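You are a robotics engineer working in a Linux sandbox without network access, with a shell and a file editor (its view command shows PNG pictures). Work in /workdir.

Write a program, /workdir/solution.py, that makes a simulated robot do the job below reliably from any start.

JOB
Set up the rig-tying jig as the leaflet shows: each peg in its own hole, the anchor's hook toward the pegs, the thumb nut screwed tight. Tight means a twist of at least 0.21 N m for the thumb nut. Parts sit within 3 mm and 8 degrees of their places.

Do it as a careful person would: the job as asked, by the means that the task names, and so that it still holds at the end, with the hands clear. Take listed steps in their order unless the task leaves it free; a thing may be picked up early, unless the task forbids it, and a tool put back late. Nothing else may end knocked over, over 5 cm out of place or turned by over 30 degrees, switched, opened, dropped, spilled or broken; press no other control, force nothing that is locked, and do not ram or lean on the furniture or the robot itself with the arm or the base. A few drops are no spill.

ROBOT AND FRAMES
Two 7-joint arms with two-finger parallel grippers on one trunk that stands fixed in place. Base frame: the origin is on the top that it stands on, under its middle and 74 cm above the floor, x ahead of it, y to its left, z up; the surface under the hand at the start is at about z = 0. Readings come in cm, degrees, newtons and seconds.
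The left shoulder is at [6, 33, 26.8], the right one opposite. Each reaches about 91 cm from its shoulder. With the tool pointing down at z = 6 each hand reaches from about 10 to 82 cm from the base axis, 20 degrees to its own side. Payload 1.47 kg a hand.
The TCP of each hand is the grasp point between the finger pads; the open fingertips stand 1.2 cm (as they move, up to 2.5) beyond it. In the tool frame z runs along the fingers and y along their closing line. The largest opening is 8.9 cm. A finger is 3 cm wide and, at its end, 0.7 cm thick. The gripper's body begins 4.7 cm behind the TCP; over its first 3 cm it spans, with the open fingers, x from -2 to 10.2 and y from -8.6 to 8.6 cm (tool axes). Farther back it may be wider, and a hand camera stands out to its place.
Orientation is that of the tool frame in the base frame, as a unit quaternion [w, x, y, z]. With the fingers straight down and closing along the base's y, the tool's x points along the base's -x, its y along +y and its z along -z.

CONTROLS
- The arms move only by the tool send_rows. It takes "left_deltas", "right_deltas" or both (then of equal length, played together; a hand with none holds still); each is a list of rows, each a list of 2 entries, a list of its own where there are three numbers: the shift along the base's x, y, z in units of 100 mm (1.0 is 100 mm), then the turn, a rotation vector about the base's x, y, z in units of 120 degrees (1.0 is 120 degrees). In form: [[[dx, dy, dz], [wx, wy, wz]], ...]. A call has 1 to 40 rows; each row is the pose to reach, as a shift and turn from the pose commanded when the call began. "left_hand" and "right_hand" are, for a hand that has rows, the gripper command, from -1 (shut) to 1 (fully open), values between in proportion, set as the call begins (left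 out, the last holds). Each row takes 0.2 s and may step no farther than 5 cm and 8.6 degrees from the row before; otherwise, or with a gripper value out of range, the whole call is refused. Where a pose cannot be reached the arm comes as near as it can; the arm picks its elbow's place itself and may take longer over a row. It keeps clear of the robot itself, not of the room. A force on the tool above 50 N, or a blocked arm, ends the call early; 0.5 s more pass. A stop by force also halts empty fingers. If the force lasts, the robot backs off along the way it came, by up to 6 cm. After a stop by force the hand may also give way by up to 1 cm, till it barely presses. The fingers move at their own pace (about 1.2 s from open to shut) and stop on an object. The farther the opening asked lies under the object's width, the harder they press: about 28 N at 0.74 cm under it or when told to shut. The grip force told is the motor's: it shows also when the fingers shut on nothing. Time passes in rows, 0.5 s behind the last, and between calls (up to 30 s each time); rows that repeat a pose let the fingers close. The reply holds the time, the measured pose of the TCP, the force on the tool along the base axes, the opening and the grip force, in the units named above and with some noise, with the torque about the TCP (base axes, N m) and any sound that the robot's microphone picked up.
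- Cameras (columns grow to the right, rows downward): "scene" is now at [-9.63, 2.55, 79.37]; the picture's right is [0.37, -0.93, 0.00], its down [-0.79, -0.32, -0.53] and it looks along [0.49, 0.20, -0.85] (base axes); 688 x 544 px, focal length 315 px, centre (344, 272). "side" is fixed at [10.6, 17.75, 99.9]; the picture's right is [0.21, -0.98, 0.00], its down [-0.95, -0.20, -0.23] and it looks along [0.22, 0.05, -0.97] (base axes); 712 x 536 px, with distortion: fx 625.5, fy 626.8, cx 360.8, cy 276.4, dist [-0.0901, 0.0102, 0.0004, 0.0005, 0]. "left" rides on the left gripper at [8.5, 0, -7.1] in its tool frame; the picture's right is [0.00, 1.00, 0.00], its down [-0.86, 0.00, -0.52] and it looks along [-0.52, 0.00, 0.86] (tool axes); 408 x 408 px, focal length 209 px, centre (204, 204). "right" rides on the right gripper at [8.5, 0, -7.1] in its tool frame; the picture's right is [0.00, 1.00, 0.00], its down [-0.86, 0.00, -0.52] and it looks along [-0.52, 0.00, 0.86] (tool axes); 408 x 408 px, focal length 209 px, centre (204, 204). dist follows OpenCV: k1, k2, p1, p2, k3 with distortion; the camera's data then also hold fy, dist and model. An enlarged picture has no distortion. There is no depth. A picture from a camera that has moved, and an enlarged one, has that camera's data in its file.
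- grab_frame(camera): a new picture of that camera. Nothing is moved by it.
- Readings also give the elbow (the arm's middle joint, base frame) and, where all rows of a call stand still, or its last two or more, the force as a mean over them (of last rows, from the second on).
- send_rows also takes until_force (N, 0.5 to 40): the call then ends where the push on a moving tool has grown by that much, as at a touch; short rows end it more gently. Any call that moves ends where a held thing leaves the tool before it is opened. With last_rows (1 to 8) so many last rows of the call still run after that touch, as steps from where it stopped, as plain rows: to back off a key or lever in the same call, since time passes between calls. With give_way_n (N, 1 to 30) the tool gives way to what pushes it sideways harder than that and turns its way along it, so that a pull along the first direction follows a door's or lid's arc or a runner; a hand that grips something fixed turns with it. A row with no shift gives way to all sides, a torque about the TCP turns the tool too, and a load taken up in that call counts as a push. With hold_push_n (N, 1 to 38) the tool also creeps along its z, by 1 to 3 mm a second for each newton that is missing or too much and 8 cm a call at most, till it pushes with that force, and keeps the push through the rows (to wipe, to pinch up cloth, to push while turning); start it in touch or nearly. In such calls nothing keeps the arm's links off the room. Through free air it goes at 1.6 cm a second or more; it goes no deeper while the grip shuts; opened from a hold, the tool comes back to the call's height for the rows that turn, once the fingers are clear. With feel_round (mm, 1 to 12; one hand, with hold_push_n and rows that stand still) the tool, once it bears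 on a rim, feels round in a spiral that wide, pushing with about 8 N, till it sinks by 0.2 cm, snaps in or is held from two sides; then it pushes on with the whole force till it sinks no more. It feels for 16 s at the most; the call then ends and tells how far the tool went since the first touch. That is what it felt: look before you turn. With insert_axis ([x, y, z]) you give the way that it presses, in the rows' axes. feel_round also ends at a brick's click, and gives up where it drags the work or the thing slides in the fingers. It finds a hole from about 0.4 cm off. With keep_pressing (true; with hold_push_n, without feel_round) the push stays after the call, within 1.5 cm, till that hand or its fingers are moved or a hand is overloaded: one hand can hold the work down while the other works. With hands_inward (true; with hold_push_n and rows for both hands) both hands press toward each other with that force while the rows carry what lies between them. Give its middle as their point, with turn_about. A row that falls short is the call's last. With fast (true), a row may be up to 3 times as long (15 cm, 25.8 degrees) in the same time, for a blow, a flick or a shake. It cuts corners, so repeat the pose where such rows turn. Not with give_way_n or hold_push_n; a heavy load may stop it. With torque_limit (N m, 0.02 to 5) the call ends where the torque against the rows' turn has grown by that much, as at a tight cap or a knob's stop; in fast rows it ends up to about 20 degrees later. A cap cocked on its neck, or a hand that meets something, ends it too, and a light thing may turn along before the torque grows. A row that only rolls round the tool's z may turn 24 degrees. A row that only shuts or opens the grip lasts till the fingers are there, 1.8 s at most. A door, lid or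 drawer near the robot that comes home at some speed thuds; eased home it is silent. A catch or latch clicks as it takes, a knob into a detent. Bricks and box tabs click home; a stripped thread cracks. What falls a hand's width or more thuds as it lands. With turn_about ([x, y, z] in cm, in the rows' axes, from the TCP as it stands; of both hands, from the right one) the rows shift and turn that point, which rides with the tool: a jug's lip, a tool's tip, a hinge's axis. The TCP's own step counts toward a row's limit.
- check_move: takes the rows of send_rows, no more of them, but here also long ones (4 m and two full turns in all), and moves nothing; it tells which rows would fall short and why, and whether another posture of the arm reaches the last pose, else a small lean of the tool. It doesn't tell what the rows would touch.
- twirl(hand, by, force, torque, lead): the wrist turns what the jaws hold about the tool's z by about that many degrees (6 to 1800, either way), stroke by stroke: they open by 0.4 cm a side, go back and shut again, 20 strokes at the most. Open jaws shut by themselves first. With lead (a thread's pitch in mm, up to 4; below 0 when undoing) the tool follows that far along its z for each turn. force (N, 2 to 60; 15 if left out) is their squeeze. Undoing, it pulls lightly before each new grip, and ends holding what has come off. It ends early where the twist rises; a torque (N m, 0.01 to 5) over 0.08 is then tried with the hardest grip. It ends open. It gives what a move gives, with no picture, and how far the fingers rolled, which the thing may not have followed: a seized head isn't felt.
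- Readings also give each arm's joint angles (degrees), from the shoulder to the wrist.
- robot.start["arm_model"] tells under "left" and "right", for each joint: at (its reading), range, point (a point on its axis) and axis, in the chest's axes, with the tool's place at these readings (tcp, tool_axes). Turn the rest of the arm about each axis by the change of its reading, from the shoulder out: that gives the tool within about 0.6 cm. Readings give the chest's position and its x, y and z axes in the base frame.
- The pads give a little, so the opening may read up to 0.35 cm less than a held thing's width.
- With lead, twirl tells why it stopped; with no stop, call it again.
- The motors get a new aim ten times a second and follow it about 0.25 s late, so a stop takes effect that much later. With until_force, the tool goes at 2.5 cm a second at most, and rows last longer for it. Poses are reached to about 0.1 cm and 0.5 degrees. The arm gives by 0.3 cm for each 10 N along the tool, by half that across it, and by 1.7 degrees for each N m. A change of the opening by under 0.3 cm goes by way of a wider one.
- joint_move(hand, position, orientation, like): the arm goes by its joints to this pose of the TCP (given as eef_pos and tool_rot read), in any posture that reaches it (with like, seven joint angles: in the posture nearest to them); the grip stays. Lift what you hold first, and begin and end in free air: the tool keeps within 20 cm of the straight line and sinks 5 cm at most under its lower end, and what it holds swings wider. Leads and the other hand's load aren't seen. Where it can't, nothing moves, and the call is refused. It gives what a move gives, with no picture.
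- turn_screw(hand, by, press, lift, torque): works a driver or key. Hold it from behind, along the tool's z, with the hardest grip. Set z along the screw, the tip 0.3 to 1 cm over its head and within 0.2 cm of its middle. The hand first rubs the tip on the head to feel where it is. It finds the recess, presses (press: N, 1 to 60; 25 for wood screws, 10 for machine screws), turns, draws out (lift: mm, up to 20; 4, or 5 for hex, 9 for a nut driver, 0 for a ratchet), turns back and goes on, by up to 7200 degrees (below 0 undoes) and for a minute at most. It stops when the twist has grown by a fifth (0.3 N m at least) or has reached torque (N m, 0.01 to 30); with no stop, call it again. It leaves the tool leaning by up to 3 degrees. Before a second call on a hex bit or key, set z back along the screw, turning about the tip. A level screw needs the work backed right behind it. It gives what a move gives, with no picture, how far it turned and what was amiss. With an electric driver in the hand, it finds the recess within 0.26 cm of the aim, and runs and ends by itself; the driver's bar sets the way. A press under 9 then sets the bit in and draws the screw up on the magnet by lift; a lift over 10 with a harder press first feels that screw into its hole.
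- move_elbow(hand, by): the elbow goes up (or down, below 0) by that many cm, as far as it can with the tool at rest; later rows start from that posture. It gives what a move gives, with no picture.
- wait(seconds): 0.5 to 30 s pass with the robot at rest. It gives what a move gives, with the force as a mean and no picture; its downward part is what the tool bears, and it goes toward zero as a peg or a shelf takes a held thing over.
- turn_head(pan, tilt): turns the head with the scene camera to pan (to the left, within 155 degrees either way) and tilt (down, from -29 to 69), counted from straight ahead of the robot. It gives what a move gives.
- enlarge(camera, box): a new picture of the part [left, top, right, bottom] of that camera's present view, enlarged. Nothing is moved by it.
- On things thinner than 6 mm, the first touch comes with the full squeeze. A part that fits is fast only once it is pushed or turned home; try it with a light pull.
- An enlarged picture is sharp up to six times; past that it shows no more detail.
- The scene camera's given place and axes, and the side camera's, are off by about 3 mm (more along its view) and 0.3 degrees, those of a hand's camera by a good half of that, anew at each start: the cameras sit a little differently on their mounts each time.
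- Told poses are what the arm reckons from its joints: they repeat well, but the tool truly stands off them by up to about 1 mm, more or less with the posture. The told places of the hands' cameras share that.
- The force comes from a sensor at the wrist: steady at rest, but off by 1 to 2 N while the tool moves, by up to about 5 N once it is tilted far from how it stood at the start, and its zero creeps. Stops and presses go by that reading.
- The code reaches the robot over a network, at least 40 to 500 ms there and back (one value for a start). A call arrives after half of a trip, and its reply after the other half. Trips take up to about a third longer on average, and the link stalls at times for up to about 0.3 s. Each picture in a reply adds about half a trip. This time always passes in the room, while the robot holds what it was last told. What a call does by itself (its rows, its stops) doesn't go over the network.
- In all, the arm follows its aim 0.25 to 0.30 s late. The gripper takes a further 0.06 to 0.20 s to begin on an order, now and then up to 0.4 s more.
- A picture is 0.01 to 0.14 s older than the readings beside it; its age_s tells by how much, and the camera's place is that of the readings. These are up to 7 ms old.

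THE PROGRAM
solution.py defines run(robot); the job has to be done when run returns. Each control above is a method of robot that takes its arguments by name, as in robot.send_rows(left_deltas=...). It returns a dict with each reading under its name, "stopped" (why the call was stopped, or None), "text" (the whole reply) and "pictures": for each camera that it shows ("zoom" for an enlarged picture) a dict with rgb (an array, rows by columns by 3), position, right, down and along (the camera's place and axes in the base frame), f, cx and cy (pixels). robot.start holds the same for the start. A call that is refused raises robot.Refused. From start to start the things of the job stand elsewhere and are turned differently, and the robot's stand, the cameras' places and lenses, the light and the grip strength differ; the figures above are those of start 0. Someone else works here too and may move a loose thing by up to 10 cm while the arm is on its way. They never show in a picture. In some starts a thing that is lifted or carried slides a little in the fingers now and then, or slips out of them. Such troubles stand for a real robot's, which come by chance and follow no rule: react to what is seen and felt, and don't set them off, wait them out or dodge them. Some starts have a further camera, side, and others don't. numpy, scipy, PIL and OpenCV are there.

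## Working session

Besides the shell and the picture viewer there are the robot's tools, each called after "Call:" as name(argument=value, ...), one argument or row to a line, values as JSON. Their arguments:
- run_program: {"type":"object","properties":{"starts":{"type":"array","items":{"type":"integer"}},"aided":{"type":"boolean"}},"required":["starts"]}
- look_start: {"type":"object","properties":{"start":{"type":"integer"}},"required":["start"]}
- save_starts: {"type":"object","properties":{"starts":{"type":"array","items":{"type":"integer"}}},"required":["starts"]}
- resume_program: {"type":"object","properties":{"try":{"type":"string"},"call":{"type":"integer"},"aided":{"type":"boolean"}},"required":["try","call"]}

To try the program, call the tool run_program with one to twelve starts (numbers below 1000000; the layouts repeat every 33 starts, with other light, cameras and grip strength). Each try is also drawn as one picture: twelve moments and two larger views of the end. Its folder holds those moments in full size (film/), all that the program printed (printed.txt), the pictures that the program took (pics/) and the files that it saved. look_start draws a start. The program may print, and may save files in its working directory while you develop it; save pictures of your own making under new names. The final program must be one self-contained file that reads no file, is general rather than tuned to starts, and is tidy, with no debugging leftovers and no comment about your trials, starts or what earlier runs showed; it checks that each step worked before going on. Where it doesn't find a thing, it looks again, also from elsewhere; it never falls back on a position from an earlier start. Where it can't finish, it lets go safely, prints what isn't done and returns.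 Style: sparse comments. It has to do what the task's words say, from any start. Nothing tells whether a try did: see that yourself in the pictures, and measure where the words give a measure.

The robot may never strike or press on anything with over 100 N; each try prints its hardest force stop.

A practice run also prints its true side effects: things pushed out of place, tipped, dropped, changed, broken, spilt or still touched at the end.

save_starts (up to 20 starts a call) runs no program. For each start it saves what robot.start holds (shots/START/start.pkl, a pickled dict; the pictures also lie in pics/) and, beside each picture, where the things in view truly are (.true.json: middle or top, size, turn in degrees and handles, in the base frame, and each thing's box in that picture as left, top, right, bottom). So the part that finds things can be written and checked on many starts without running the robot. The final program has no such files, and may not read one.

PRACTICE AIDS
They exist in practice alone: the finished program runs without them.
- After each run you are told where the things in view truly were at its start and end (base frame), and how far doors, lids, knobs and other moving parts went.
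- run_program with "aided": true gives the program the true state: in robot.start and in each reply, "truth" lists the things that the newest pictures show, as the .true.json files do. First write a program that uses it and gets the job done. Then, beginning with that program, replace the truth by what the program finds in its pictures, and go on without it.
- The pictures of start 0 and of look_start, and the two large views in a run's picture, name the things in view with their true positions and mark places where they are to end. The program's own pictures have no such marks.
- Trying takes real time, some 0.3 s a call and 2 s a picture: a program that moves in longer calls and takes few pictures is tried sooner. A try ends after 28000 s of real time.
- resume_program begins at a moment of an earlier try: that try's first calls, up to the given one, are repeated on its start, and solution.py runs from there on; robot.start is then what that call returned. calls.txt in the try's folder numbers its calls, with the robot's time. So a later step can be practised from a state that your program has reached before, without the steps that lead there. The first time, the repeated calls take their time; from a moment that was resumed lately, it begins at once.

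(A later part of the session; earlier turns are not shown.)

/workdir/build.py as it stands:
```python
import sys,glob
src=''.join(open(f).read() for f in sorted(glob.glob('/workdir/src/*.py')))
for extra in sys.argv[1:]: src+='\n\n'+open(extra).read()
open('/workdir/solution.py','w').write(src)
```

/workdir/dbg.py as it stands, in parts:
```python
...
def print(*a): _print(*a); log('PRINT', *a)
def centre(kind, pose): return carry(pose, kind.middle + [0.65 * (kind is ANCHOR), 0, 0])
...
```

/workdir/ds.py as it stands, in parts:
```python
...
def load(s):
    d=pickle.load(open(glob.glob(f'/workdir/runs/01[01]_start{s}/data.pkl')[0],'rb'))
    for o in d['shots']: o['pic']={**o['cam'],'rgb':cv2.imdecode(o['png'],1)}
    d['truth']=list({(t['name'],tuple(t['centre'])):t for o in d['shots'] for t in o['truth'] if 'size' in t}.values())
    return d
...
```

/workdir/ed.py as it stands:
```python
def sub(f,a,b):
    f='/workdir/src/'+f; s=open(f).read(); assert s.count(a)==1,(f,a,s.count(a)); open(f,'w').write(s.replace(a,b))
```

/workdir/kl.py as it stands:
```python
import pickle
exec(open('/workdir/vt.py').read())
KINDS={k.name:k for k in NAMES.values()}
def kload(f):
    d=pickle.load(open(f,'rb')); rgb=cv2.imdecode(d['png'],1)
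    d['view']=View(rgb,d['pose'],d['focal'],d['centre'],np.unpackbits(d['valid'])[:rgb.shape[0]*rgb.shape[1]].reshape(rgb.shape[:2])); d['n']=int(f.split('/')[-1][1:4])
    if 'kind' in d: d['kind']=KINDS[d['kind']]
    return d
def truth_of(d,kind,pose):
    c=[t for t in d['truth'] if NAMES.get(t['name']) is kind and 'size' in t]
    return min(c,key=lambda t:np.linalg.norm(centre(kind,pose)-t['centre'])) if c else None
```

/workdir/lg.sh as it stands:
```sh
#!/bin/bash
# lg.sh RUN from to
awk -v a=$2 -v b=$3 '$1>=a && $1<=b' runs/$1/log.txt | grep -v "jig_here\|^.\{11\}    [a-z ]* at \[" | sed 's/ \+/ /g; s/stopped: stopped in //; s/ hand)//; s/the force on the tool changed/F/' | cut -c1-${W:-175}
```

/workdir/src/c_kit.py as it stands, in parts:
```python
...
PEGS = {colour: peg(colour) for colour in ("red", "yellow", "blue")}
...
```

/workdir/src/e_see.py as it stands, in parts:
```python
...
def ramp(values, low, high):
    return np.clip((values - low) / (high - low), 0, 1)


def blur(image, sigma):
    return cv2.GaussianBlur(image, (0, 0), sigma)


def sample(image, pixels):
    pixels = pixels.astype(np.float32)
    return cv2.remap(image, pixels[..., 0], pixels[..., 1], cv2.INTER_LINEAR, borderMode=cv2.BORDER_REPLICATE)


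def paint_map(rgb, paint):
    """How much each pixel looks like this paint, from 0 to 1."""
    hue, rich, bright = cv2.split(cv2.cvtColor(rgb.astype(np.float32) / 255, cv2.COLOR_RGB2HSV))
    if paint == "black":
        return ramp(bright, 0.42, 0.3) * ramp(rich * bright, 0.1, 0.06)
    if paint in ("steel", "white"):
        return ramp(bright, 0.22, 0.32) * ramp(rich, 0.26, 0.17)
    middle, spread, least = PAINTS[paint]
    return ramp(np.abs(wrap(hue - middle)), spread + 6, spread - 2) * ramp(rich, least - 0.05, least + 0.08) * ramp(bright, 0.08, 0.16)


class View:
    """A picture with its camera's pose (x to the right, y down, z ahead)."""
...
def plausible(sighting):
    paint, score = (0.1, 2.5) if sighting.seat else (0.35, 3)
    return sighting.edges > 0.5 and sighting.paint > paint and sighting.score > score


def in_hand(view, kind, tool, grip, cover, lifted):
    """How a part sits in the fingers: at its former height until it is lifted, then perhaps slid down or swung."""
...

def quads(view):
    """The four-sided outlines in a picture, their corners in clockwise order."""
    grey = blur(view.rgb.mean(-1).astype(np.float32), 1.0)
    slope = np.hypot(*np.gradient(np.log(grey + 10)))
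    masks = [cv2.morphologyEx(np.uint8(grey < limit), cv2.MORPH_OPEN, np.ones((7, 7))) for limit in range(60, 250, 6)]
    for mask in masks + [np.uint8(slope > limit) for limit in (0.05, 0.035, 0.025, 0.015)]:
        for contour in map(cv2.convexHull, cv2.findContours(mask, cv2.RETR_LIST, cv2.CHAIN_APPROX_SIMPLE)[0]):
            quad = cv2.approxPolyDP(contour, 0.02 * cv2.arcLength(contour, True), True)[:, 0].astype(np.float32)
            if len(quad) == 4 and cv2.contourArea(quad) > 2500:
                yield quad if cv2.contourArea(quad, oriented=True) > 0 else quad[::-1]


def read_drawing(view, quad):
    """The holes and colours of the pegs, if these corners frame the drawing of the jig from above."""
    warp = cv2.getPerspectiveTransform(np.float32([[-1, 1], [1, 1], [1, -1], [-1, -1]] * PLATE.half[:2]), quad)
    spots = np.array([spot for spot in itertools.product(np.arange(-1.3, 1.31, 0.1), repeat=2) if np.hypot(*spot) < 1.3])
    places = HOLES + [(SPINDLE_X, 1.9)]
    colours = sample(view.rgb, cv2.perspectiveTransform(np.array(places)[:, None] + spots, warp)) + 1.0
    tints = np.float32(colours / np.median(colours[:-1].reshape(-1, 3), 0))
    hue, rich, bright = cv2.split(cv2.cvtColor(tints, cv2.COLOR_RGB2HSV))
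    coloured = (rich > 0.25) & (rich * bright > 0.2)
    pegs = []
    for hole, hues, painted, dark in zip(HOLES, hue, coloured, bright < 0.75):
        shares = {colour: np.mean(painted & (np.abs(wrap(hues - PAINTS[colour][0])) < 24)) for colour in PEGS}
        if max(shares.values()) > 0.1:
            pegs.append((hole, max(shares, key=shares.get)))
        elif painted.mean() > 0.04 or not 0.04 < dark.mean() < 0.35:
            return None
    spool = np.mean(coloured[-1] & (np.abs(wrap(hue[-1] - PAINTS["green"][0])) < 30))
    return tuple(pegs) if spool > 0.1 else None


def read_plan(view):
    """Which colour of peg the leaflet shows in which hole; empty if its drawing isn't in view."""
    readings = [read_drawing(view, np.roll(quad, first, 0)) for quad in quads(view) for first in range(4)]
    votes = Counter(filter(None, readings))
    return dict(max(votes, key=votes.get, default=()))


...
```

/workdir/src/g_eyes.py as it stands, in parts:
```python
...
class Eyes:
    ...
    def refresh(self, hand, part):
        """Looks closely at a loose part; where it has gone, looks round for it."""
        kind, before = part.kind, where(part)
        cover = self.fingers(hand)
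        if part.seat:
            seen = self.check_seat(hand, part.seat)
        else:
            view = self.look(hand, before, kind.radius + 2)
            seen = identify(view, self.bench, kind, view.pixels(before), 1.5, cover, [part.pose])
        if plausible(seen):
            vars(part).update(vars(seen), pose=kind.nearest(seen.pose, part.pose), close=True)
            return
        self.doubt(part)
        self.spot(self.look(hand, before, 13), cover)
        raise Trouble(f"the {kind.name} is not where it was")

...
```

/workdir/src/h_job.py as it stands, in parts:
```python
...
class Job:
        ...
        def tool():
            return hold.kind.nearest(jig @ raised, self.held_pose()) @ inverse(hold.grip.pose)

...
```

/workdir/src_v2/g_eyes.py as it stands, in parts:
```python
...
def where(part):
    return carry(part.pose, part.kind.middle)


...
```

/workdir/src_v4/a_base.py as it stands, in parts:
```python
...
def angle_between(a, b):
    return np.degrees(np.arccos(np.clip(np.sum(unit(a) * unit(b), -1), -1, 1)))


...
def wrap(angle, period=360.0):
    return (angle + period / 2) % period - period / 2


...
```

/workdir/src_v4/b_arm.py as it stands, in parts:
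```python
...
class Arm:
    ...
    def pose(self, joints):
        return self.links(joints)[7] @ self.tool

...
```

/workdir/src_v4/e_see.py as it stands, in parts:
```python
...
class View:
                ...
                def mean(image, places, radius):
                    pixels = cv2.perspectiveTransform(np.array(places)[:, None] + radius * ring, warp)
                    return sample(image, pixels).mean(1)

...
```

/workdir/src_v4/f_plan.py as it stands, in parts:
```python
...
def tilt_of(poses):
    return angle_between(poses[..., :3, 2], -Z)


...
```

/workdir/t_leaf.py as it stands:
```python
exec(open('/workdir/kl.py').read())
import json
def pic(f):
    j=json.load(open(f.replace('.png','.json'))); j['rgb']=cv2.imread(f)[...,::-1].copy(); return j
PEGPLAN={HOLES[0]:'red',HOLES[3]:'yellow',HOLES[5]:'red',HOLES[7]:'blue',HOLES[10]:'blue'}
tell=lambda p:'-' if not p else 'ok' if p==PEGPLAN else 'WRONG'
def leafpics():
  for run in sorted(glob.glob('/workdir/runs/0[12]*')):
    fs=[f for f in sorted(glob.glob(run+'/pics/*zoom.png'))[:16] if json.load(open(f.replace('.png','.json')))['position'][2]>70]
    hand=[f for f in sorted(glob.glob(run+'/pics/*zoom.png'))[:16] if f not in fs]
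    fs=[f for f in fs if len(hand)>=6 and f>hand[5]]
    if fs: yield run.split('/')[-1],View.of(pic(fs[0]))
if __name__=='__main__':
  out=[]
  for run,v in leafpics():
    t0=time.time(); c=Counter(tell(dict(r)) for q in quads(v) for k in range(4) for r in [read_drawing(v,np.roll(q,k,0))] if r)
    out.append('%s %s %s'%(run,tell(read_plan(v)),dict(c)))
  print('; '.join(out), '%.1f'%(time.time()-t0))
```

View /workdir/v/a.png

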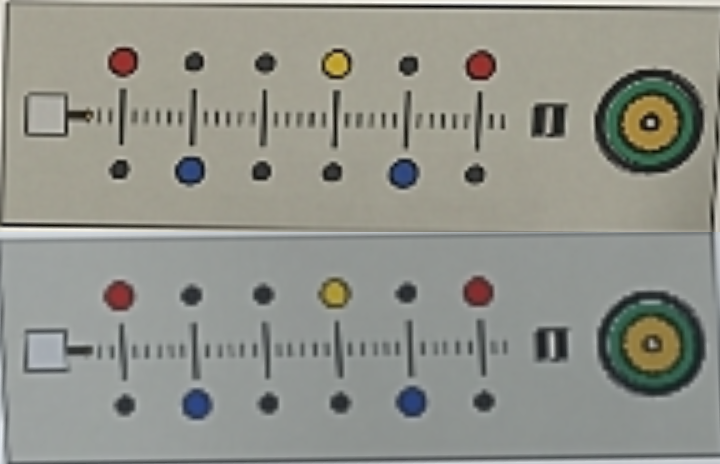

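```bash
cd /workdir && cat > /tmp/e.py <<'EOF'
from ed import sub
f='e_see.py'
sub(f,'''def quads(view):
    """The four-sided outlines in a picture, their corners in clockwise order."""
    grey = blur(view.rgb.mean(-1).astype(np.float32), 1.0)
''','''def quads(grey):
    """The four-sided outlines in a picture, their corners in clockwise order."""
''')
sub(f,'def read_drawing(view, quad):','def read_drawing(rgb, quad):')
sub(f,'colours = sample(view.rgb, cv2','colours = sample(rgb, cv2')
sub(f,'coloured = (rich > 0.25) & (rich * bright > 0.2)','coloured = rich * bright > 0.12')
sub(f,'''return tuple(pegs) if spool > 0.1 else None''','''return tuple(pegs) if spool > 0.05 else None''')
sub(f,'''    readings = [read_drawing(view, np.roll(quad, first, 0)) for quad in quads(view) for first in range(4)]
''','''    rgb = blur(view.rgb.astype(np.float32), 0.9)
    readings = [read_drawing(rgb, np.roll(quad, first, 0)) for quad in quads(rgb.mean(-1)) for first in range(4)]
''')
EOF
PYTHONPATH=. python /tmp/e.py && cat > /tmp/t.py <<'EOF'
exec(open('/workdir/t_leaf.py').read().split("if __name__")[0])
rng=np.random.default_rng(1); res=Counter(); base=Counter()
for run,v in leafpics():
    base[tell(read_plan(v))]+=1
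    for k in range(2):
        g=rng.uniform(.55,1.5); cast=rng.uniform(.88,1.12,3); s=rng.uniform(.3,1.8); sat=rng.uniform(.6,1.2); n=rng.uniform(0,7)
        im=v.rgb.astype('f4'); m=im.mean(-1,keepdims=True); im=m+sat*(im-m)
        im=np.clip(blur(im,s)*g*cast+rng.normal(0,n,im.shape),0,255).astype('u1')
        r=tell(read_plan(View(im,v.pose,v.focal,v.centre))); res[r]+=1
        if r!='ok': print(run,r,'g %.2f s %.1f sat %.2f n %.1f'%(g,s,sat,n),cast)
print(base,res)
EOF
python /tmp/t.py
```

```text
012_start13 - g 1.09 s 1.7 sat 0.86 n 4.1 [0.93 1.09 1.03]
012_start19 - g 1.02 s 1.7 sat 0.88 n 4.9 [0.93 0.9  0.97]
012_start2 - g 1.07 s 1.8 sat 0.71 n 4.7 [0.92 1.11 0.98]
012_start2 - g 0.66 s 1.7 sat 0.68 n 3.8 [0.98 1.06 0.97]
014_start12 - g 0.88 s 1.8 sat 0.74 n 1.0 [0.95 0.94 1.02]
014_start15 - g 0.56 s 1.7 sat 0.74 n 2.0 [1.1  1.01 1.07]
020_start13 - g 1.35 s 1.2 sat 0.75 n 6.8 [1.04 1.02 1.03]
020_start15 - g 0.75 s 1.7 sat 1.00 n 4.4 [1.   1.03 1.06]
020_start35 - g 1.15 s 1.8 sat 1.10 n 1.1 [1.05 1.11 0.98]
020_start4 - g 1.08 s 1.7 sat 0.98 n 1.7 [0.91 0.99 0.94]
020_start4 - g 0.97 s 1.8 sat 0.72 n 3.1 [1.11 1.09 0.91]
020_start47 - g 0.91 s 1.7 sat 1.18 n 4.9 [0.96 0.97 1.  ]
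021_start0 - g 0.57 s 1.7 sat 0.63 n 0.4 [0.89 0.92 1.06]
021_start13 - g 1.28 s 1.5 sat 1.10 n 4.7 [1.   0.88 0.91]
021_start13 - g 0.83 s 1.4 sat 0.94 n 0.6 [1.09 1.07 1.04]
021_start7 - g 1.38 s 1.3 sat 0.72 n 4.8 [0.94 0.92 1.1 ]
021_start7 - g 1.38 s 0.9 sat 0.60 n 4.7 [1.09 1.03 1.01]
022_start14 - g 0.62 s 1.7 sat 0.80 n 0.4 [1.06 0.91 1.12]
022_start15 - g 0.79 s 1.7 sat 0.76 n 3.3 [0.93 1.01 0.91]
022_start15 - g 0.65 s 1.1 sat 0.64 n 0.3 [0.91 0.9  0.89]
022_start2 - g 1.40 s 1.4 sat 0.65 n 5.9 [0.95 0.97 1.11]
Counter({'ok': 57}) Counter({'ok': 93, '-': 21})
```

```bash
cd /workdir && cd runs && grep -H "refresh" 02[012]*/log.txt | awk '{n=NF; if ($(n-1)<0.6 || $(n-3)<0.6) print}' | sed 's/ \+/ /g; s/.log.txt//' | cut -c1-175; echo; grep -H "check" 022*/log.txt | awk '{n=NF; if ($(n-1)<0.3 || $(n-3)<0.62 || /False/) print}' | sed 's/ \+/ /g; s/.log.txt//' | cut -c1-185
```

```text
020_start1: 164 278 refresh blue peg at [39.2 40.07 2.23] tilt 0 yaw 0 ERR [ 0.1 -0.03 -0.07] (tilt 0 yaw -35.0) sc 9.0 e 0.86 p 0.59 #32
020_start17: 436 827 refresh thumb nut at [17.79 -8.41 0.96] tilt 22 yaw 2 ERR [-0.01 -0.01 -0.04] (tilt 21 yaw 163.0) sc 5.4 e 0.67 p 0.37 #93
020_start35: 64 128 refresh anchor at [43.35 34.31 4.72] tilt 156 yaw -135 ERR [0.05 0.11 1.32] (tilt 0 yaw -136.0) sc 6.9 e 0.54 p 0.57 #4
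020_start35: 73 145 refresh anchor at [43.53 34.26 3.37] tilt 8 yaw -137 ERR [ 0.23 0.06 -0.03] (tilt 0 yaw -136.0) sc 7.4 e 0.56 p 0.77 #6
020_start35: 267 477 refresh red peg at [19.01 48.09 2.23] tilt 0 yaw 0 ERR [ 1.51 -1.21 1.53] (tilt 90 yaw 179.0) sc 3.6 e 0.56 p 0.40 #52
020_start35: 271 486 refresh red peg at [17.98 49.32 0.82] tilt 93 yaw -155 ERR [0.48 0.02 0.12] (tilt 90 yaw 179.0) sc 4.2 e 0.46 p 0.55 #53
020_start35: 275 502 refresh red peg at [17.95 49.42 0.7 ] tilt 90 yaw 103 ERR [ 0.45 0.12 -0. ] (tilt 90 yaw 179.0) sc 4.0 e 0.45 p 0.52 #55
020_start4: 312 651 refresh thumb nut at [20.47 5.67 1.95] tilt 0 yaw 0 ERR [-0.03 0.07 -0.05] (tilt 0 yaw 42.0) sc 7.6 e 0.54 p 0.83 #62
020_start42: 486 998 refresh thumb nut at [ 28.09 -10.84 4.68] tilt 90 yaw 159 ERR [-2.11 0.76 -2.02] (tilt 0 yaw 15.0) sc 1.6 e 0.36 p 0.56 #97
020_start47: 95 184 refresh guide at [27.64 56.91 3.78] tilt 9 yaw 32 ERR [ 0.04 0.01 -0.02] (tilt 0 yaw -145.0) sc 9.2 e 0.54 p 0.75 #10
020_start7: 68 155 refresh anchor at [ -0.62 -33.38 1.74] tilt 44 yaw -35 sc 0.7 e 0.26 p 0.55 #3
020_start7: 96 219 refresh anchor at [ -0.61 -33.37 1.75] tilt 44 yaw -34 sc 0.7 e 0.27 p 0.55 #7
020_start7: 126 287 refresh anchor at [26.57 -1.42 4.28] tilt 86 yaw -99 sc 0.6 e 0.33 p 0.00 #12
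020_start7: 130 322 refresh anchor at [ 6.18 -1.25 1.16] tilt 58 yaw 90 sc 4.3 e 0.43 p 0.56 #14
020_start7: 157 389 refresh anchor at [26.4 -0.79 4.39] tilt 76 yaw 1 sc 2.0 e 0.40 p 0.47 #19
020_start7: 164 415 refresh anchor at [25.1 10.27 3.5 ] tilt 168 yaw 100 ERR [ 9.3 -35.63 1.3 ] (tilt 0 yaw 170.0) sc 0.4 e 0.40 p 0.10 #21
021_start0: 115 247 refresh red peg at [38.95 32.75 3.43] tilt 0 yaw 0 ERR [-0.25 0.35 -0.07] (tilt 0 yaw -93.0) sc 5.1 e 0.53 p 0.76 #17
021_start10: 143 263 refresh yellow peg at [41.35 28.34 3.43] tilt 0 yaw 0 ERR [-0.25 0.04 -0.07] (tilt 0 yaw -109.0) sc 4.1 e 0.46 p 0.77 #26
021_start17: 284 530 refresh thumb nut at [17.77 -8.41 0.96] tilt 22 yaw -0 ERR [-0.03 -0.01 -0.04] (tilt 21 yaw 163.0) sc 7.1 e 0.78 p 0.39 #61
021_start17: 520 1561 refresh guide at [30.15 -5.96 5.73] tilt 0 yaw -90 ERR [0.05 0.64 1.23] (tilt 0 yaw 90.0) sc 5.3 e 0.55 p 0.44 #107
021_start17: 659 1854 refresh thumb nut at [24.1 -7.8 4.83] tilt 107 yaw -55 ERR [-6.1 3.7 -1.87] (tilt 0 yaw 173.0) sc 1.5 e 0.56 p 0.00 #134
021_start5: 56 112 refresh anchor at [27.34 40.39 1.63] tilt 90 yaw -116 ERR [-0.06 -0.11 -0.07] (tilt 90 yaw -122.0) sc 10.9 e 0.69 p 0.59 #2
021_start7: 135 283 refresh blue peg at [21.73 28.81 2.25] tilt 8 yaw -1 ERR [ 0.33 0.21 -1.25] (tilt 0 yaw 42.0) sc 6.2 e 0.58 p 0.85 #22
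021_start8: 57 104 refresh anchor at [37.02 40.62 0.98] tilt 90 yaw 39 ERR [ 0.02 -0.08 -0.02] (tilt 90 yaw 40.0) sc 11.0 e 0.58 p 0.69 #2
022_start1: 172 293 refresh blue peg at [39.18 40.03 2.23] tilt 0 yaw -0 ERR [ 0.08 -0.07 -0.07] (tilt 0 yaw -35.0) sc 8.8 e 0.84 p 0.59 #42
022_start17: 279 546 refresh thumb nut at [17.76 -8.36 0.96] tilt 22 yaw -18 ERR [-0.04 0.04 -0.04] (tilt 21 yaw 163.0) sc 7.9 e 0.79 p 0.48 #73
022_start19: 53 118 refresh anchor at [31.66 39.14 1.4 ] tilt 51 yaw -83 ERR [-1.14 0.54 -0.1 ] (tilt 106 yaw 13.0) sc 5.9 e 0.43 p 0.81 #2
022_start19: 110 255 refresh guide at [17.47 25.88 2.53] tilt 0 yaw 146 ERR [-0.03 -0.02 -0.07] (tilt 0 yaw -34.0) sc 13.6 e 0.87 p 0.58 #14
022_start4: 312 678 refresh thumb nut at [20.48 5.67 1.95] tilt 0 yaw 0 ERR [-0.02 0.07 -0.05] (tilt 0 yaw 42.0) sc 7.9 e 0.56 p 0.82 #82
022_start50: 299 584 refresh thumb nut at [17.82 -8.41 0.96] tilt 23 yaw 2 ERR [ 0.02 -0.01 -0.04] (tilt 21 yaw 163.0) sc 3.2 e 0.70 p 0.02 #81
022_start50: 315 610 refresh thumb nut at [17.81 -8.4 0.96] tilt 23 yaw 2 ERR [ 0.01 -0. -0.04] (tilt 21 yaw 163.0) sc 2.7 e 0.67 p 0.02 #84
022_start50: 429 834 refresh thumb nut at [17.82 -8.4 0.96] tilt 23 yaw 2 ERR [ 0.02 -0. -0.04] (tilt 21 yaw 163.0) sc 3.0 e 0.69 p 0.01 #106
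022_start50: 445 860 refresh thumb nut at [17.82 -8.4 0.96] tilt 23 yaw 2 ERR [ 0.02 0. -0.04] (tilt 21 yaw 163.0) sc 3.3 e 0.71 p 0.01 #109
022_start50: 559 1082 refresh thumb nut at [17.82 -8.4 0.96] tilt 23 yaw 1 ERR [ 0.02 0. -0.04] (tilt 21 yaw 163.0) sc 3.9 e 0.74 p 0.03 #131
022_start50: 575 1109 refresh thumb nut at [17.8 -8.43 0.96] tilt 22 yaw 2 ERR [-0. -0.03 -0.04] (tilt 21 yaw 163.0) sc 3.2 e 0.70 p 0.01 #134
022_start50: 690 1339 refresh thumb nut at [17.81 -8.4 0.96] tilt 23 yaw 1 ERR [ 0.01 -0. -0.04] (tilt 21 yaw 163.0) sc 3.2 e 0.70 p 0.03 #156
022_start50: 706 1365 refresh thumb nut at [17.79 -8.42 0.96] tilt 23 yaw 2 ERR [-0.01 -0.02 -0.04] (tilt 21 yaw 163.0) sc 3.1 e 0.69 p 0.02 #159

022_start1: 74 139 check anchor home True lift -0.02 at [30.2 18.28 4.11] tilt 1 yaw -91 ERR [-0. 0.08 0.01] (tilt 0 yaw -91.0) sc 5.2 e 0.69 p 0.25 #9
022_start15: 86 213 check anchor home True lift -0.07 at [30.23 23.19 4.06] tilt 1 yaw -91 ERR [ 0.03 -0.01 -0.04] (tilt 0 yaw -90.0) sc 3.6 e 0.62 p 0.26 #11
022_start16: 99 228 check anchor home True lift -0.07 at [25.28 18.2 4.06] tilt 0 yaw -90 ERR [ 0.08 0.1 -0.04] (tilt 0 yaw -90.0) sc 5.7 e 0.78 p 0.28 #13
022_start19: 133 288 check guide home True lift -0.12 at [30.27 -6.67 4.43] tilt 0 yaw -90 ERR [ 0.07 -0.07 -0.07] (tilt 0 yaw -90.0) sc 7.3 e 0.88 p 0.22 #21
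022_start2: 418 808 check brake disc home False lift 0.01 at [30.15 8.5 5.81] tilt 0 yaw -90 ERR [-0.05 0.1 0.01] (tilt 0 yaw -46.0) sc 4.5 e 0.83 p -0.13 #100
022_start4: 85 209 check anchor home True lift -0.20 at [30.24 28.14 3.95] tilt 1 yaw -90 ERR [ 0.04 0.04 -0.15] (tilt 0 yaw -90.0) sc 5.6 e 0.78 p 0.29 #11
```

```bash
cd /workdir && cat > /tmp/e.py <<'EOF'
from ed import sub
f='e_see.py'
sub(f,'coloured, bright < 0.75)','coloured, bright < 0.8)')
sub(f,'not 0.04 < dark.mean() < 0.35','not 0.03 < dark.mean() < 0.4')
sub(f,'''    return ramp(np.abs(wrap(hue - middle)), spread + 6, spread - 2) * ramp(rich, least - 0.05, least + 0.08) * ramp(bright, 0.08, 0.16)
''','''    if paint == "brass":
        least = least - 0.4 * ramp(rgb[..., :2].min(-1), 225, 250)  # it pales in glare
    shade = ramp(np.abs(wrap(hue - middle)), spread + 6, spread - 2)
    return shade * ramp(rich, least - 0.05, least + 0.08) * ramp(bright, 0.08, 0.16)
''')
sub('g_eyes.py','''        if plausible(seen):
            vars(part)''','''        if plausible(seen) or (seen.edges > 0.6 and np.linalg.norm(where(seen) - before) < 0.4):
            vars(part)''')
EOF
PYTHONPATH=. python /tmp/e.py && cat t_id1.py | head -30; grep -n "def ramp" -A2 src/e_see.py; W=200 ./sl.sh 022_start13 022_start2 022_start9 022_start19 022_start15 022_start11
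```

```text
import sys,os
exec(open('/workdir/kl.py').read())
_j=judge
def judge(near,kind,pose,cover=()):
    r=_j(near,kind,pose,cover); t=truth_of(d,kind,pose)
    if r.score>float(os.environ.get("MIN",6.6)): print('    tilt %.0f yaw %.0f sc %.1f e %.2f p %.2f'%(angle_between(pose[:3,2],Z),heading(pose[:3,2]),r.score,r.edges,r.paint),centre(kind,pose)-t['centre'])
    return r
for f in sys.argv[1:]:
    d=kload('/workdir/runs/'+f+'_ref.pkl'); b=Bench(); b.jig=d['jig']; k=d['kind']
    r=identify(d['view'],b,k,d['pixel'],1.5,d['cover']); t=truth_of(d,k,r.pose)
    print(f,k.name,'tilt %.0f yaw %.0f'%(angle_between(r.pose[:3,2],Z),heading(r.pose[:3,2])),'sc %.1f e %.2f p %.2f'%(r.score,r.edges,r.paint),'ERR',centre(k,r.pose)-t['centre'],t['tilt'],t['yaw'],d['view'].eye)
11:def ramp(values, low, high):
12-    return np.clip((values - low) / (high - low), 0, 1)
13-
== 022_start13  445   952 END
 207 403 the blue peg can't be put there as it is held.
 238 466 a part slipped out of the fingers.
== 022_start2  557  1190 END
 96 204 from [-39. -42. -14. 166. 155. -27. 22.] [17. 54. 14.] to [-24. -25. -5. 148. 108. 11. -40.] [46. 57. 28.] gaps [ 4.7 7.9 9.5 9.8 10.2] open 1.6
 99 209 from [-25. -25. -4. 148. 109. 11. -41.] [46. 57. 28.] to [ -9. -8. 4. 130. 61. 50. -103.] [56. 25. 27.] gaps [10.2 9.9 9.6 9.3 9. ] open 1.6
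 191 378 from [ 73. -50. -59. 160. 142. -73. -144.] [17. 39. 14.] to [ 77. -18. -51. 140. 70. -6. -93.] [57. 18. 27.] gaps [1.7 8.9 8.9 9.1 9.2] open 1.41
 193 380 from [ 73. -33. -54. 150. 107. -38. -119.] [44. 36. 17.] to [ 77. -18. -51. 140. 70. -6. -93.] [57. 18. 27.] gaps [8.9 9. 9. 9.1 9.2] open 1.41
 196 383 from [ 78. -19. -52. 140. 68. -7. -91.] [57. 18. 27.] to [ 80. 14. -43. 119. -1. 62. -42.] [43. 8. 14.] gaps [ 9.2 9.4 9.7 9.9 10.2] open 1.41
 239 470 from [ 26. -25. 5. 154. 0. 65. 1.] [28. 21. 14.] to [ 27. -25. 4. 154. 1. 65. 0.] [28. 21. 14.] gaps [9.3 9.3 9.3 9.3 9.3] open 0.32
 239 470 a part slipped out of the fingers.
 418 808 check brake disc home False lift 0.01 at [30.15 8.5 5.81] tilt 0 yaw -90 ERR [-0.05 0.1 0.01] (tilt 0 yaw -46.0) sc 4.5 e 0.83 p -0.13 #100
 435 839 from [ 45. 9. 16. 123. -4. 48. -72.] [30. 9. 13.] to [ 43. 9. 17. 123. -4. 48. -72.] [30. 8. 13.] gaps [9.5 9.5 9.5 9.5 9.5] open 1.96
 435 839 a part slipped out of the fingers.
== 022_start9  446   894 END
 357 622 the fingers did not close well on the thumb nut.
== 022_start19  394   872 END
 54 118 the anchor is not where it was.
 84 207 from [ 123. 53. -136. 156. -77. -5. -68.] [49. 39. 31.] to [ 164. 74. -126. 169. -120. -35. -12.] [28. 18. 14.] gaps [6.6 6.4 8.9 7.9 5.2] open 3.28
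== 022_start15  432  1058 END
 220 475 from [ 59. 26. 5. 119. 114. -53. -47.] [44. -6. 14.] to [ 54. 13. 3. 125. 80. 7. -1.] [41. 13. 15.] gaps [10.1 10.1 9.8 9.6 9.3] open 1.4
== 022_start11  373   961 END
```

```bash
cd /workdir && python t_id1.py 022_start50/k081 022_start17/k073 020_start17/k093 022_start4/k082 022_start19/k002 | grep -v "^    "; ./lg.sh 022_start13 180 250; echo; ./lg.sh 022_start2 220 262; ./lg.sh 022_start2 422 470; echo;  ./lg.sh 022_start9 345 400
```

```text
022_start50/k081 thumb nut tilt 23 yaw -179 sc 5.0 e 0.74 p 0.18 ERR [ 0.02 -0.01 -0.04] 21 163.0 [22.19 -9.57 22.66]
022_start17/k073 thumb nut tilt 19 yaw -176 sc 5.8 e 0.72 p 0.32 ERR [-0.07  0.03 -0.06] 21 163.0 [21.89 -9.53 22.87]
020_start17/k093 thumb nut tilt 22 yaw -178 sc 5.2 e 0.69 p 0.32 ERR [-0.01 -0.01 -0.04] 21 163.0 [22.89 -9.67 22.43]
022_start4/k082 thumb nut tilt 0 yaw -120 sc 6.0 e 0.63 p 0.45 ERR [-0.02  0.07 -0.05] 0 42.0 [27.95  9.99 20.33]
022_start19/k002 anchor tilt 102 yaw 102 sc 9.7 e 0.60 p 0.68 ERR [-0.11  0.03  0.02] 106 13.0 [28.95 51.34 13.73]
 186 364 closed blue peg moved [-0.08 -0.01 -0.08] [ 0.4 0. -0.4] at [17.02 29.71 0.7 ] tilt 90 yaw -50 ERR [ 0.22 0.21 -0. ] (tilt 90 yaw -52.0) sc 11.0 e 0.75 p 0.62 #45
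 188 366 in_hand blue peg moved [-0.04 0. -0.02] [ 0. 0. -0.] at [16.99 29.74 11.51] tilt 90 yaw -8 ERR [0.19 0.14 0.01] (tilt 90 yaw -52.0) sc 11.0 e 0.74 p 0.65 #46
 188 366 taken, opening 1.36 force 23.3
 191 371 in_hand blue peg moved [-0.05 0.02 -0.02] [-0.1 0. 0. ] at [ 32.49 -20.81 11.49] tilt 90 yaw 49 ERR [ 0.49 0.19 -0.21] (tilt 90 yaw -51.0) sc 10.4 e 0.71 p 0.65 #47
 194 383 send_rows {'until_force': 3} row 26 (left: F pos [ 33.49 -20.16 3.96] F [ 0. -0.1 0.7] []
 196 386 FILL blue peg 1
 196 386 plan 2s blue peg left cost 8.3 tilt 30 -> 60 w 1.4/3.0 aside 0.70 gc 2.5 gap 7.1 tcp [ 30.97 -22.22 4.14] z1
 200 391 refresh blue peg at [ 32.11 -21.19 1.9 ] tilt 90 yaw 40 ERR [-0.09 0.11 -0. ] (tilt 90 yaw -51.0) sc 11.1 e 0.71 p 0.91 #48
 205 401 closed blue peg moved [ 0.32 0.01 -0.17] [-0.1 0.3 -0.2] at [ 31.82 -21.41 1.88] tilt 90 yaw -5 ERR [-0.28 -0.11 -0.02] (tilt 90 yaw -51.0) sc 6.3 e 0.69 p 0.71 #49
 207 403 in_hand blue peg moved [-0.03 -0.02 -0.04] [ 0. 0. -0.] at [ 31.86 -21.46 11.55] tilt 90 yaw 7 ERR [-0.34 -0.16 -0.05] (tilt 90 yaw -51.0) sc 5.6 e 0.67 p 0.60 #50
 207 403 taken, opening 1.4 force 25.5
 207 403 PRINT Trying again: the blue peg can't be put there as it is held.
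 209 405 in_hand blue peg moved [ 0.03 -0.03 0.05] [0. 0.1 0. ] at [ 45.97 -11.8 11.47] tilt 90 yaw 129 ERR [-0.13 -0.3 -0.13] (tilt 90 yaw -31.0) sc 4.9 e 0.64 p 0.54 #51
 212 415 send_rows {'until_force': 3} row 22 (left: F pos [ 45.14 -13.18 4.14] F [0.4 0.1 0.4] []
 214 418 FILL blue peg 2
 214 418 plan 3s blue peg left cost 11.5 tilt 30 -> 60 w 1.4/3.0 aside 1.00 gc 6.6 gap 9.6 tcp [ 44.83 -13.71 4.29] z1
 217 423 refresh blue peg at [ 45.98 -11.48 1.9 ] tilt 90 yaw 59 ERR [-0.02 0.02 -0. ] (tilt 90 yaw -31.0) sc 10.4 e 0.69 p 0.92 #52
 223 433 closed blue peg moved [ 0.19 0.05 -0.09] [-0.1 0.4 -0.2] at [ 45.82 -11.64 1.89] tilt 90 yaw 10 ERR [-0.18 -0.14 -0.01] (tilt 90 yaw -32.0) sc 5.9 e 0.72 p 0.61 #53
 225 436 in_hand blue peg moved [-0.01 -0.01 -0.02] [ 0. -0.1 0. ] at [ 45.85 -11.61 11.6 ] tilt 90 yaw -2 ERR [-0.15 -0.21 -0. ] (tilt 90 yaw -32.0) sc 4.6 e 0.61 p 0.64 #54
 225 436 taken, opening 1.33 force 23.2
 227 441 in_hand blue peg moved [ 0. -0.04 -0. ] [ 0. -0.1 0. ] at [27.45 0.67 11.61] tilt 0 yaw -135 ERR [-0.25 0.07 0.31] (tilt 0 yaw -175.0) sc 4.9 e 0.63 p 0.57 #55
 230 445 in_hand blue peg moved [ 0.37 -0.02 -0.15] [0. 0.1 0. ] at [27.62 0.72 6.52] tilt 0 yaw -135 ERR [-0.18 0.12 0.62] (tilt 0 yaw -175.0) sc 4.6 e 0.62 p 0.54 #56
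 232 447 send_rows {'until_force': 6} row 3 (left: F pos [25.64 -0.99 7.64] F [0. 0.4 0.9] []
 233 447 in_hand blue peg moved [-0.34 -0.02 0.14] [0. 0. 0.] at [27.34 0.71 5.71] tilt 0 yaw -135 ERR [-0.26 0.11 0.21] (tilt 0 yaw -175.0) sc 5.3 e 0.66 p 0.57 #58
 237 455 send_rows {'until_force': 6.3} row 19 (left: F pos [25.64 -0.91 6.41] F [0. 0.2 0.8] []
 238 466 TROUBLE in send_rows a part slipped out of the fingers
 238 466 PRINT Trying again: a part slipped out of the fingers.
 240 468 FILL blue peg 3
 245 473 check blue peg home True lift -0.19 at [27.64 0.76 4.08] tilt 0 yaw -89 ERR [ 0.24 0.16 -0.12] (tilt 0 yaw -174.0) sc 7.0 e 0.75 p 0.78 #61
 245 473 FILL red peg 0
 245 473 plan 2s red peg left cost 1.0 tilt 0 -> 0 w 1.4/3.0 aside 0.00 gc 0.0 gap 9.9 tcp [38.78 31.47 5.94] z1
 249 481 refresh red peg at [38.97 31.53 3.43] tilt 0 yaw 0 ERR [ 0.07 0.13 -0.07] (tilt 0 yaw -13.0) sc 10.1 e 0.82 p 0.87 #62

 222 431 in_hand yellow peg moved [ 0. -0.02 0.01] [ 0. -0. 0.] at [33.03 24.26 6.14] tilt 0 yaw 135 ERR [ 0.03 0.06 -0.06] (tilt 1 yaw -58.0) sc 5.6 e 0.63 p 0.35 #48
 224 437 send_rows {'until_force': 6.3} row 25 (left: F pos [34.57 22.69 6.44] F [-0.2 0.5 0.7] []
 224 437 inserted lift -0.08
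 228 440 check yellow peg home True lift -0.13 at [33.02 24.22 4.14] tilt 0 yaw -90 ERR [ 0.02 0.02 -0.06] (tilt 0 yaw -58.0) sc 9.6 e 0.77 p 0.79 #51
 228 440 FILL blue peg 0
 228 440 plan 9s blue peg left cost 2.5 tilt 15 -> 15 w 1.4/3.0 aside 0.00 gc 0.0 gap 9.3 tcp [36.39 57.9 4.7 ] z1
 231 455 refresh blue peg at [36.24 57.69 2.23] tilt 0 yaw -0 ERR [ 0.04 -0.01 -0.07] (tilt 0 yaw -107.0) sc 10.3 e 0.82 p 0.80 #52
 236 464 closed blue peg moved [0. 0.03 0. ] [-1. -0.1 0.3] at [36.26 57.67 2.23] tilt 1 yaw -136 ERR [ 0.06 -0.03 -0.07] (tilt 0 yaw -107.0) sc 7.2 e 0.70 p 0.31 #53
 238 467 in_hand blue peg moved [-0.01 -0.01 -0. ] [-0. -0. 0.] at [36.25 57.67 11.55] tilt 1 yaw -136 ERR [ 0.05 -0.03 -0.05] (tilt 0 yaw -107.0) sc 7.7 e 0.68 p 0.43 #54
 238 467 taken, opening 1.37 force 25.6
 239 470 TROUBLE in joint_move a part slipped out of the fingers
 239 470 from [ 26. -25. 5. 154. 0. 65. 1.] [28. 21. 14.] to [ 27. -25. 4. 154. 1. 65. 0.] [28. 21. 14.] gaps [9.3 9.3 9.3 9.3 9.3] open 0.32
 239 470 PRINT Trying again: a part slipped out of the fingers.
 240 471 FILL blue peg 1
 248 477 spot 6.7s #55 eye [-9.26 0.01 79.15] missing []
 248 477 plan 3s blue peg left cost 13.9 tilt 30 -> 60 w 1.4/3.0 aside 1.00 gc 6.6 gap 9.9 tcp [40.41 41.01 4.29] z1
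 251 493 refresh blue peg at [40.03 43.17 1.9 ] tilt 90 yaw 101 ERR [ 0.03 0.07 -0. ] (tilt 90 yaw -169.0) sc 11.8 e 0.78 p 0.83 #56
 255 502 closed blue peg moved [ 0.06 -0.02 -0.03] [-0.4 0.2 -0.7] at [40.09 43.11 1.89] tilt 90 yaw 33 ERR [ 0.09 0.01 -0.01] (tilt 90 yaw -169.0) sc 4.2 e 0.68 p 0.24 #57
 257 504 in_hand blue peg moved [-0.01 0.01 -0. ] [-0. 0.1 0. ] at [40.07 43.08 11.59] tilt 90 yaw 42 ERR [ 0.07 0.08 -0.01] (tilt 90 yaw -169.0) sc 7.2 e 0.77 p 0.70 #58
 257 504 taken, opening 1.37 force 22.3
 260 512 in_hand blue peg moved [ 0.14 0.02 -0.06] [-0. -0. -0.] at [27.46 20.71 11.73] tilt 0 yaw -135 ERR [0.06 0.01 0.13] (tilt 1 yaw -7.0) sc 6.0 e 0.69 p 0.63 #59
 423 814 check brake disc home True lift -0.07 at [30.22 8.46 5.74] tilt 0 yaw -90 ERR [ 0.02 0.06 -0.06] (tilt 0 yaw -46.0) sc 11.0 e 0.85 p 0.54 #102
 423 814 FILL thumb nut 0
 423 814 plan 4s thumb nut right cost 8.9 tilt 0 -> 0 w 3.0/4.6 aside 0.00 gc 0.9 gap 9.4 tcp [48.01 3.36 4.2 ] z1
 427 824 refresh thumb nut at [47.99 3.41 1.95] tilt 0 yaw -0 ERR [-0.01 0.11 -0.05] (tilt 0 yaw 158.0) sc 11.3 e 0.75 p 0.84 #103
 432 834 closed thumb nut moved [-0.06 0.03 0. ] [-0.1 -0. 0. ] at [48.03 3.36 1.95] tilt 0 yaw -60 ERR [ 0.03 0.06 -0.05] (tilt 0 yaw 158.0) sc 10.1 e 0.76 p 0.80 #104
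 434 836 in_hand thumb nut moved [-0.01 0.02 -0.02] [-0. -0. -0.] at [48.04 3.38 10.86] tilt 0 yaw -60 ERR [0.04 0.08 0.06] (tilt 0 yaw 158.0) sc 9.4 e 0.72 p 0.81 #105
 434 836 taken, opening 2.93 force 23.8
 435 839 TROUBLE in joint_move a part slipped out of the fingers
 435 839 from [ 45. 9. 16. 123. -4. 48. -72.] [30. 9. 13.] to [ 43. 9. 17. 123. -4. 48. -72.] [30. 8. 13.] gaps [9.5 9.5 9.5 9.5 9.5] open 1.96
 435 839 PRINT Trying again: a part slipped out of the fingers.
 436 841 FILL thumb nut 1
 445 849 spot 0.4s #106 eye [-9.26 0.01 79.15] missing []
 449 858 spot 0.0s #107 eye [30.48 9.14 25.7 ] missing []
 454 869 spot 0.0s #108 eye [18.29 45.77 28.5 ] missing []
 458 878 spot 0.0s #109 eye [22.3 4.89 25.64] missing []
 462 884 spot 0.0s #110 eye [23.13 -7.89 29.39] missing []
 467 893 spot 0.0s #111 eye [19.29 53.29 25.64] missing []
 467 893 plan 0s thumb nut None
 467 893 plan 5s thumb nut stopover left cost 2.9 tilt 0 -> 0 w 3.0/4.6 aside -0.70 gc 0.3 gap 8.9 tcp [35. 8.77 5.9 ] z1

 348 602 check brake disc home True lift -0.01 at [ 30.13 -11.58 5.77] tilt 0 yaw -90 ERR [-0.07 0.02 -0.03] (tilt 0 yaw -105.0) sc 9.9 e 0.80 p 0.55 #89
 348 602 FILL thumb nut 0
 348 602 plan 5s thumb nut left cost 9.4 tilt 0 -> 0 w 3.0/4.6 aside 0.00 gc 0.9 gap 8.1 tcp [14.96 -2.05 3. ] z1
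 352 612 refresh thumb nut at [14.88 -1.9 0.75] tilt 0 yaw 0 ERR [-0.12 0. -0.05] (tilt 0 yaw 25.0) sc 11.0 e 0.73 p 0.85 #90
 357 622 PRINT Trying again: the fingers did not close well on the thumb nut.
 358 624 FILL thumb nut 1
 369 631 spot 1.1s #91 eye [-9.32 0.07 79. ] missing ['thumb nut']
 373 642 spot 0.2s #92 eye [33.08 6.69 25.41] missing []
 373 642 plan 5s thumb nut right cost 9.8 tilt 0 -> 0 w 3.0/4.6 aside 0.00 gc 0.9 gap 6.5 tcp [11.34 5.26 3. ] z1
 377 651 refresh thumb nut at [11.42 5.21 0.75] tilt 0 yaw -0 ERR [ 0.02 -0.19 -0.05] (tilt 0 yaw 25.0) sc 11.2 e 0.74 p 0.85 #93
 382 660 closed thumb nut moved [-0. 0.04 0. ] [0.2 0. 0. ] at [11.5 5.16 0.75] tilt 0 yaw -120 ERR [ 0. -0.14 -0.05] (tilt 1 yaw 25.0) sc 10.1 e 0.73 p 0.87 #94
 384 662 in_hand thumb nut moved [-0. 0. 0.] [0. 0. 0.] at [11.49 5.14 10.88] tilt 0 yaw -120 ERR [-0.01 -0.16 -0.02] (tilt 1 yaw 25.0) sc 9.2 e 0.68 p 0.86 #95
 384 662 taken, opening 2.92 force 22.5
 386 665 in_hand thumb nut moved [0.01 0.04 0.12] [ 0. 0. -0.] at [ 30.16 -11.65 10.73] tilt 0 yaw -180 ERR [-0.14 -0.15 -0.07] (tilt 1 yaw -35.0) sc 9.4 e 0.74 p 0.83 #96
 389 668 in_hand thumb nut moved [0.01 0.04 0.12] [ 0. 0.1 -0. ] at [ 30.28 -11.83 8.52] tilt 0 yaw -180 ERR [-0.12 -0.13 -0.08] (tilt 1 yaw -35.0) sc 8.9 e 0.70 p 0.84 #97
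 394 675 send_rows {'until_force': 6.3} row 14 (right: the force on the tool change pos [ 30.08 -11.67 9.71] F [-0.1 0.6 -0.1] []
 394 675 inserted lift 0.80
 395 703 twirl {'by': 360} stopped: None pos [ 30.21 -11.65 9.53] F [ 0.2 0.1 -0.1] ['fingers rolled: 360.0']
 397 769 twirl {'by': 1440} stopped: None pos [ 30.14 -11.69 8.78] F [ 0.1 -0.1 -0.3] ['fingers rolled: 1060.0']
 399 838 twirl {'by': 1440} stopped: the twist at the wrist rose to the torque asked for pos [ 30.19 -11.62 8.77] F [-0.2 -0.6 0. ] ['fingers rolled: 747.0']
```

```bash
cd /workdir && cat > /tmp/e.py <<'EOF'
from ed import sub
sub('e_see.py','ramp(rgb[..., :2].min(-1), 225, 250)','ramp(rgb[..., :2].min(-1) / 255, 0.88, 0.98)')
EOF
PYTHONPATH=. python /tmp/e.py; python t_id1.py 022_start50/k081 022_start17/k073 020_start17/k093 022_start4/k082 | grep -v "^    "
cat > t_closed.py <<'EOF'
exec(open('/workdir/kl.py').read())
rows=[]
for f in sorted(glob.glob('runs/02[12]*/k*_hand.pkl')):
    d=pickle.load(open(f,'rb'))
    if d['lifted']: continue
    d=kload(f); k=d['kind']; tool=d['tool']; pose=tool@d['grip']; t=truth_of(d,k,pose)
    if t is None or k not in PEGS.values(): continue
    r=in_hand(d['view'],k,tool,d['grip'],d['cover'],False)
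    e0=(centre(k,pose)-t['centre'])@tool[:3,:3]; e1=(centre(k,r.pose)-t['centre'])@tool[:3,:3]
    rows.append((f[5:-9],k.name,tilt_of(tool),angle_between(pose[:3,2],Z),e0,e1,r.edges))
    if max(abs(e0[0]),abs(e1[0]))>.2: print('%s %s tool %.0f part %.0f before %s after %s e %.2f'%rows[-1])
E0=np.array([r[4] for r in rows]);E1=np.array([r[5] for r in rows]); print(len(rows),E0.std(0),E1.std(0))
EOF
python t_closed.py
```

```text
022_start50/k081 thumb nut tilt 23 yaw -178 sc 8.0 e 0.70 p 0.66 ERR [ 0.02 -0.01 -0.04] 21 163.0 [22.19 -9.57 22.66]
022_start17/k073 thumb nut tilt 22 yaw -172 sc 7.4 e 0.76 p 0.46 ERR [-0.04  0.04 -0.04] 21 163.0 [21.89 -9.53 22.87]
020_start17/k093 thumb nut tilt 22 yaw -178 sc 5.2 e 0.67 p 0.35 ERR [-0.01 -0.01 -0.04] 21 163.0 [22.89 -9.67 22.43]
022_start4/k082 thumb nut tilt 0 yaw -126 sc 8.2 e 0.58 p 0.81 ERR [-0.02  0.07 -0.05] 0 42.0 [27.95  9.99 20.33]
021_start0/k018 red peg tool 1 part 0 before [0.43 0.01 0.07] after [0.12 0.08 0.07] e 0.64
022_start13/k045 blue peg tool 45 part 90 before [-0.13  0.03 -0.13] after [-0.21  0.02 -0.21] e 0.75
022_start13/k049 blue peg tool 30 part 90 before [-0.07  0.08  0.04] after [ 0.25  0.1  -0.13] e 0.72
127 [0.08 0.04 0.04] [0.09 0.07 0.05]
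```

```bash
cd /workdir && python build.py && cat > lint.py <<'EOF'
import ast,re,collections
src=open('solution.py').read(); tree=ast.parse(src)
words=collections.Counter(re.findall(r'[A-Za-z_]\w*',src))
for n in ast.walk(tree):
    if isinstance(n,(ast.FunctionDef,ast.ClassDef)) and words[n.name]<2: print('unused def',n.name)
    if isinstance(n,(ast.Import,ast.ImportFrom)):
        for a in n.names:
            if words[(a.asname or a.name)]<2: print('unused import',a.name)
    if isinstance(n,ast.FunctionDef):
        st={x.id for x in ast.walk(n) if isinstance(x,ast.Name) and isinstance(x.ctx,ast.Store)}|{a.arg for a in n.args.args}
        ld={x.id for x in ast.walk(n) if isinstance(x,ast.Name) and isinstance(x.ctx,ast.Load)}
        for u in st-ld-{'_','self','cls'}: print('unused local',n.name,u)
        tops={t.name for t in tree.body if isinstance(t,(ast.FunctionDef,ast.ClassDef))}
        for u in st&tops: print('shadows',n.name,u)
for n in tree.body:
    if isinstance(n,ast.Assign):
        for x in ast.walk(n):
            if isinstance(x,ast.Name) and isinstance(x.ctx,ast.Store) and words[x.id]<2: print('unused const',x.id)
attrs_st={x.attr for x in ast.walk(tree) if isinstance(x,ast.Attribute) and isinstance(x.ctx,ast.Store)}|{k.arg for x in ast.walk(tree) if isinstance(x,ast.Call) and getattr(x.func,'id','')=='SimpleNamespace' for k in x.keywords}
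attrs_ld={x.attr for x in ast.walk(tree) if isinstance(x,ast.Attribute) and isinstance(x.ctx,ast.Load)}
print('attrs never read',attrs_st-attrs_ld)
L=src.split('\n'); print(len(L),'lines; >120:',sum(len(l)>120 for l in L),'max',max(map(len,L)))
EOF
python lint.py; awk 'length>120 {print FILENAME":"FNR": "length}' src/*.py | tr '\n' ' '
```

```text
shadows hidden skin
shadows ball_gap apart
shadows best_few apart
unused def run
shadows links moved
attrs never read {None, 'place'}
1986 lines; >120: 29 max 139
src/a_base.py:112: 123 src/b_arm.py:113: 121 src/b_arm.py:114: 121 src/c_kit.py:113: 124 src/d_rig.py:52: 122 src/e_see.py:98: 128 src/e_see.py:124: 128 src/e_see.py:179: 125 src/e_see.py:247: 121 src/e_see.py:269: 123 src/e_see.py:348: 124 src/e_see.py:355: 124 src/e_see.py:363: 124 src/e_see.py:386: 121 src/e_see.py:416: 124 src/f_plan.py:36: 128 src/f_plan.py:95: 123 src/f_plan.py:168: 132 src/f_plan.py:196: 133 src/f_plan.py:197: 123 src/f_plan.py:206: 122 src/g_eyes.py:129: 130 src/g_eyes.py:170: 139 src/g_eyes.py:178: 121 src/g_eyes.py:184: 123 src/h_job.py:47: 124 src/h_job.py:140: 123 src/h_job.py:248: 131 src/h_job.py:324: 124 
```

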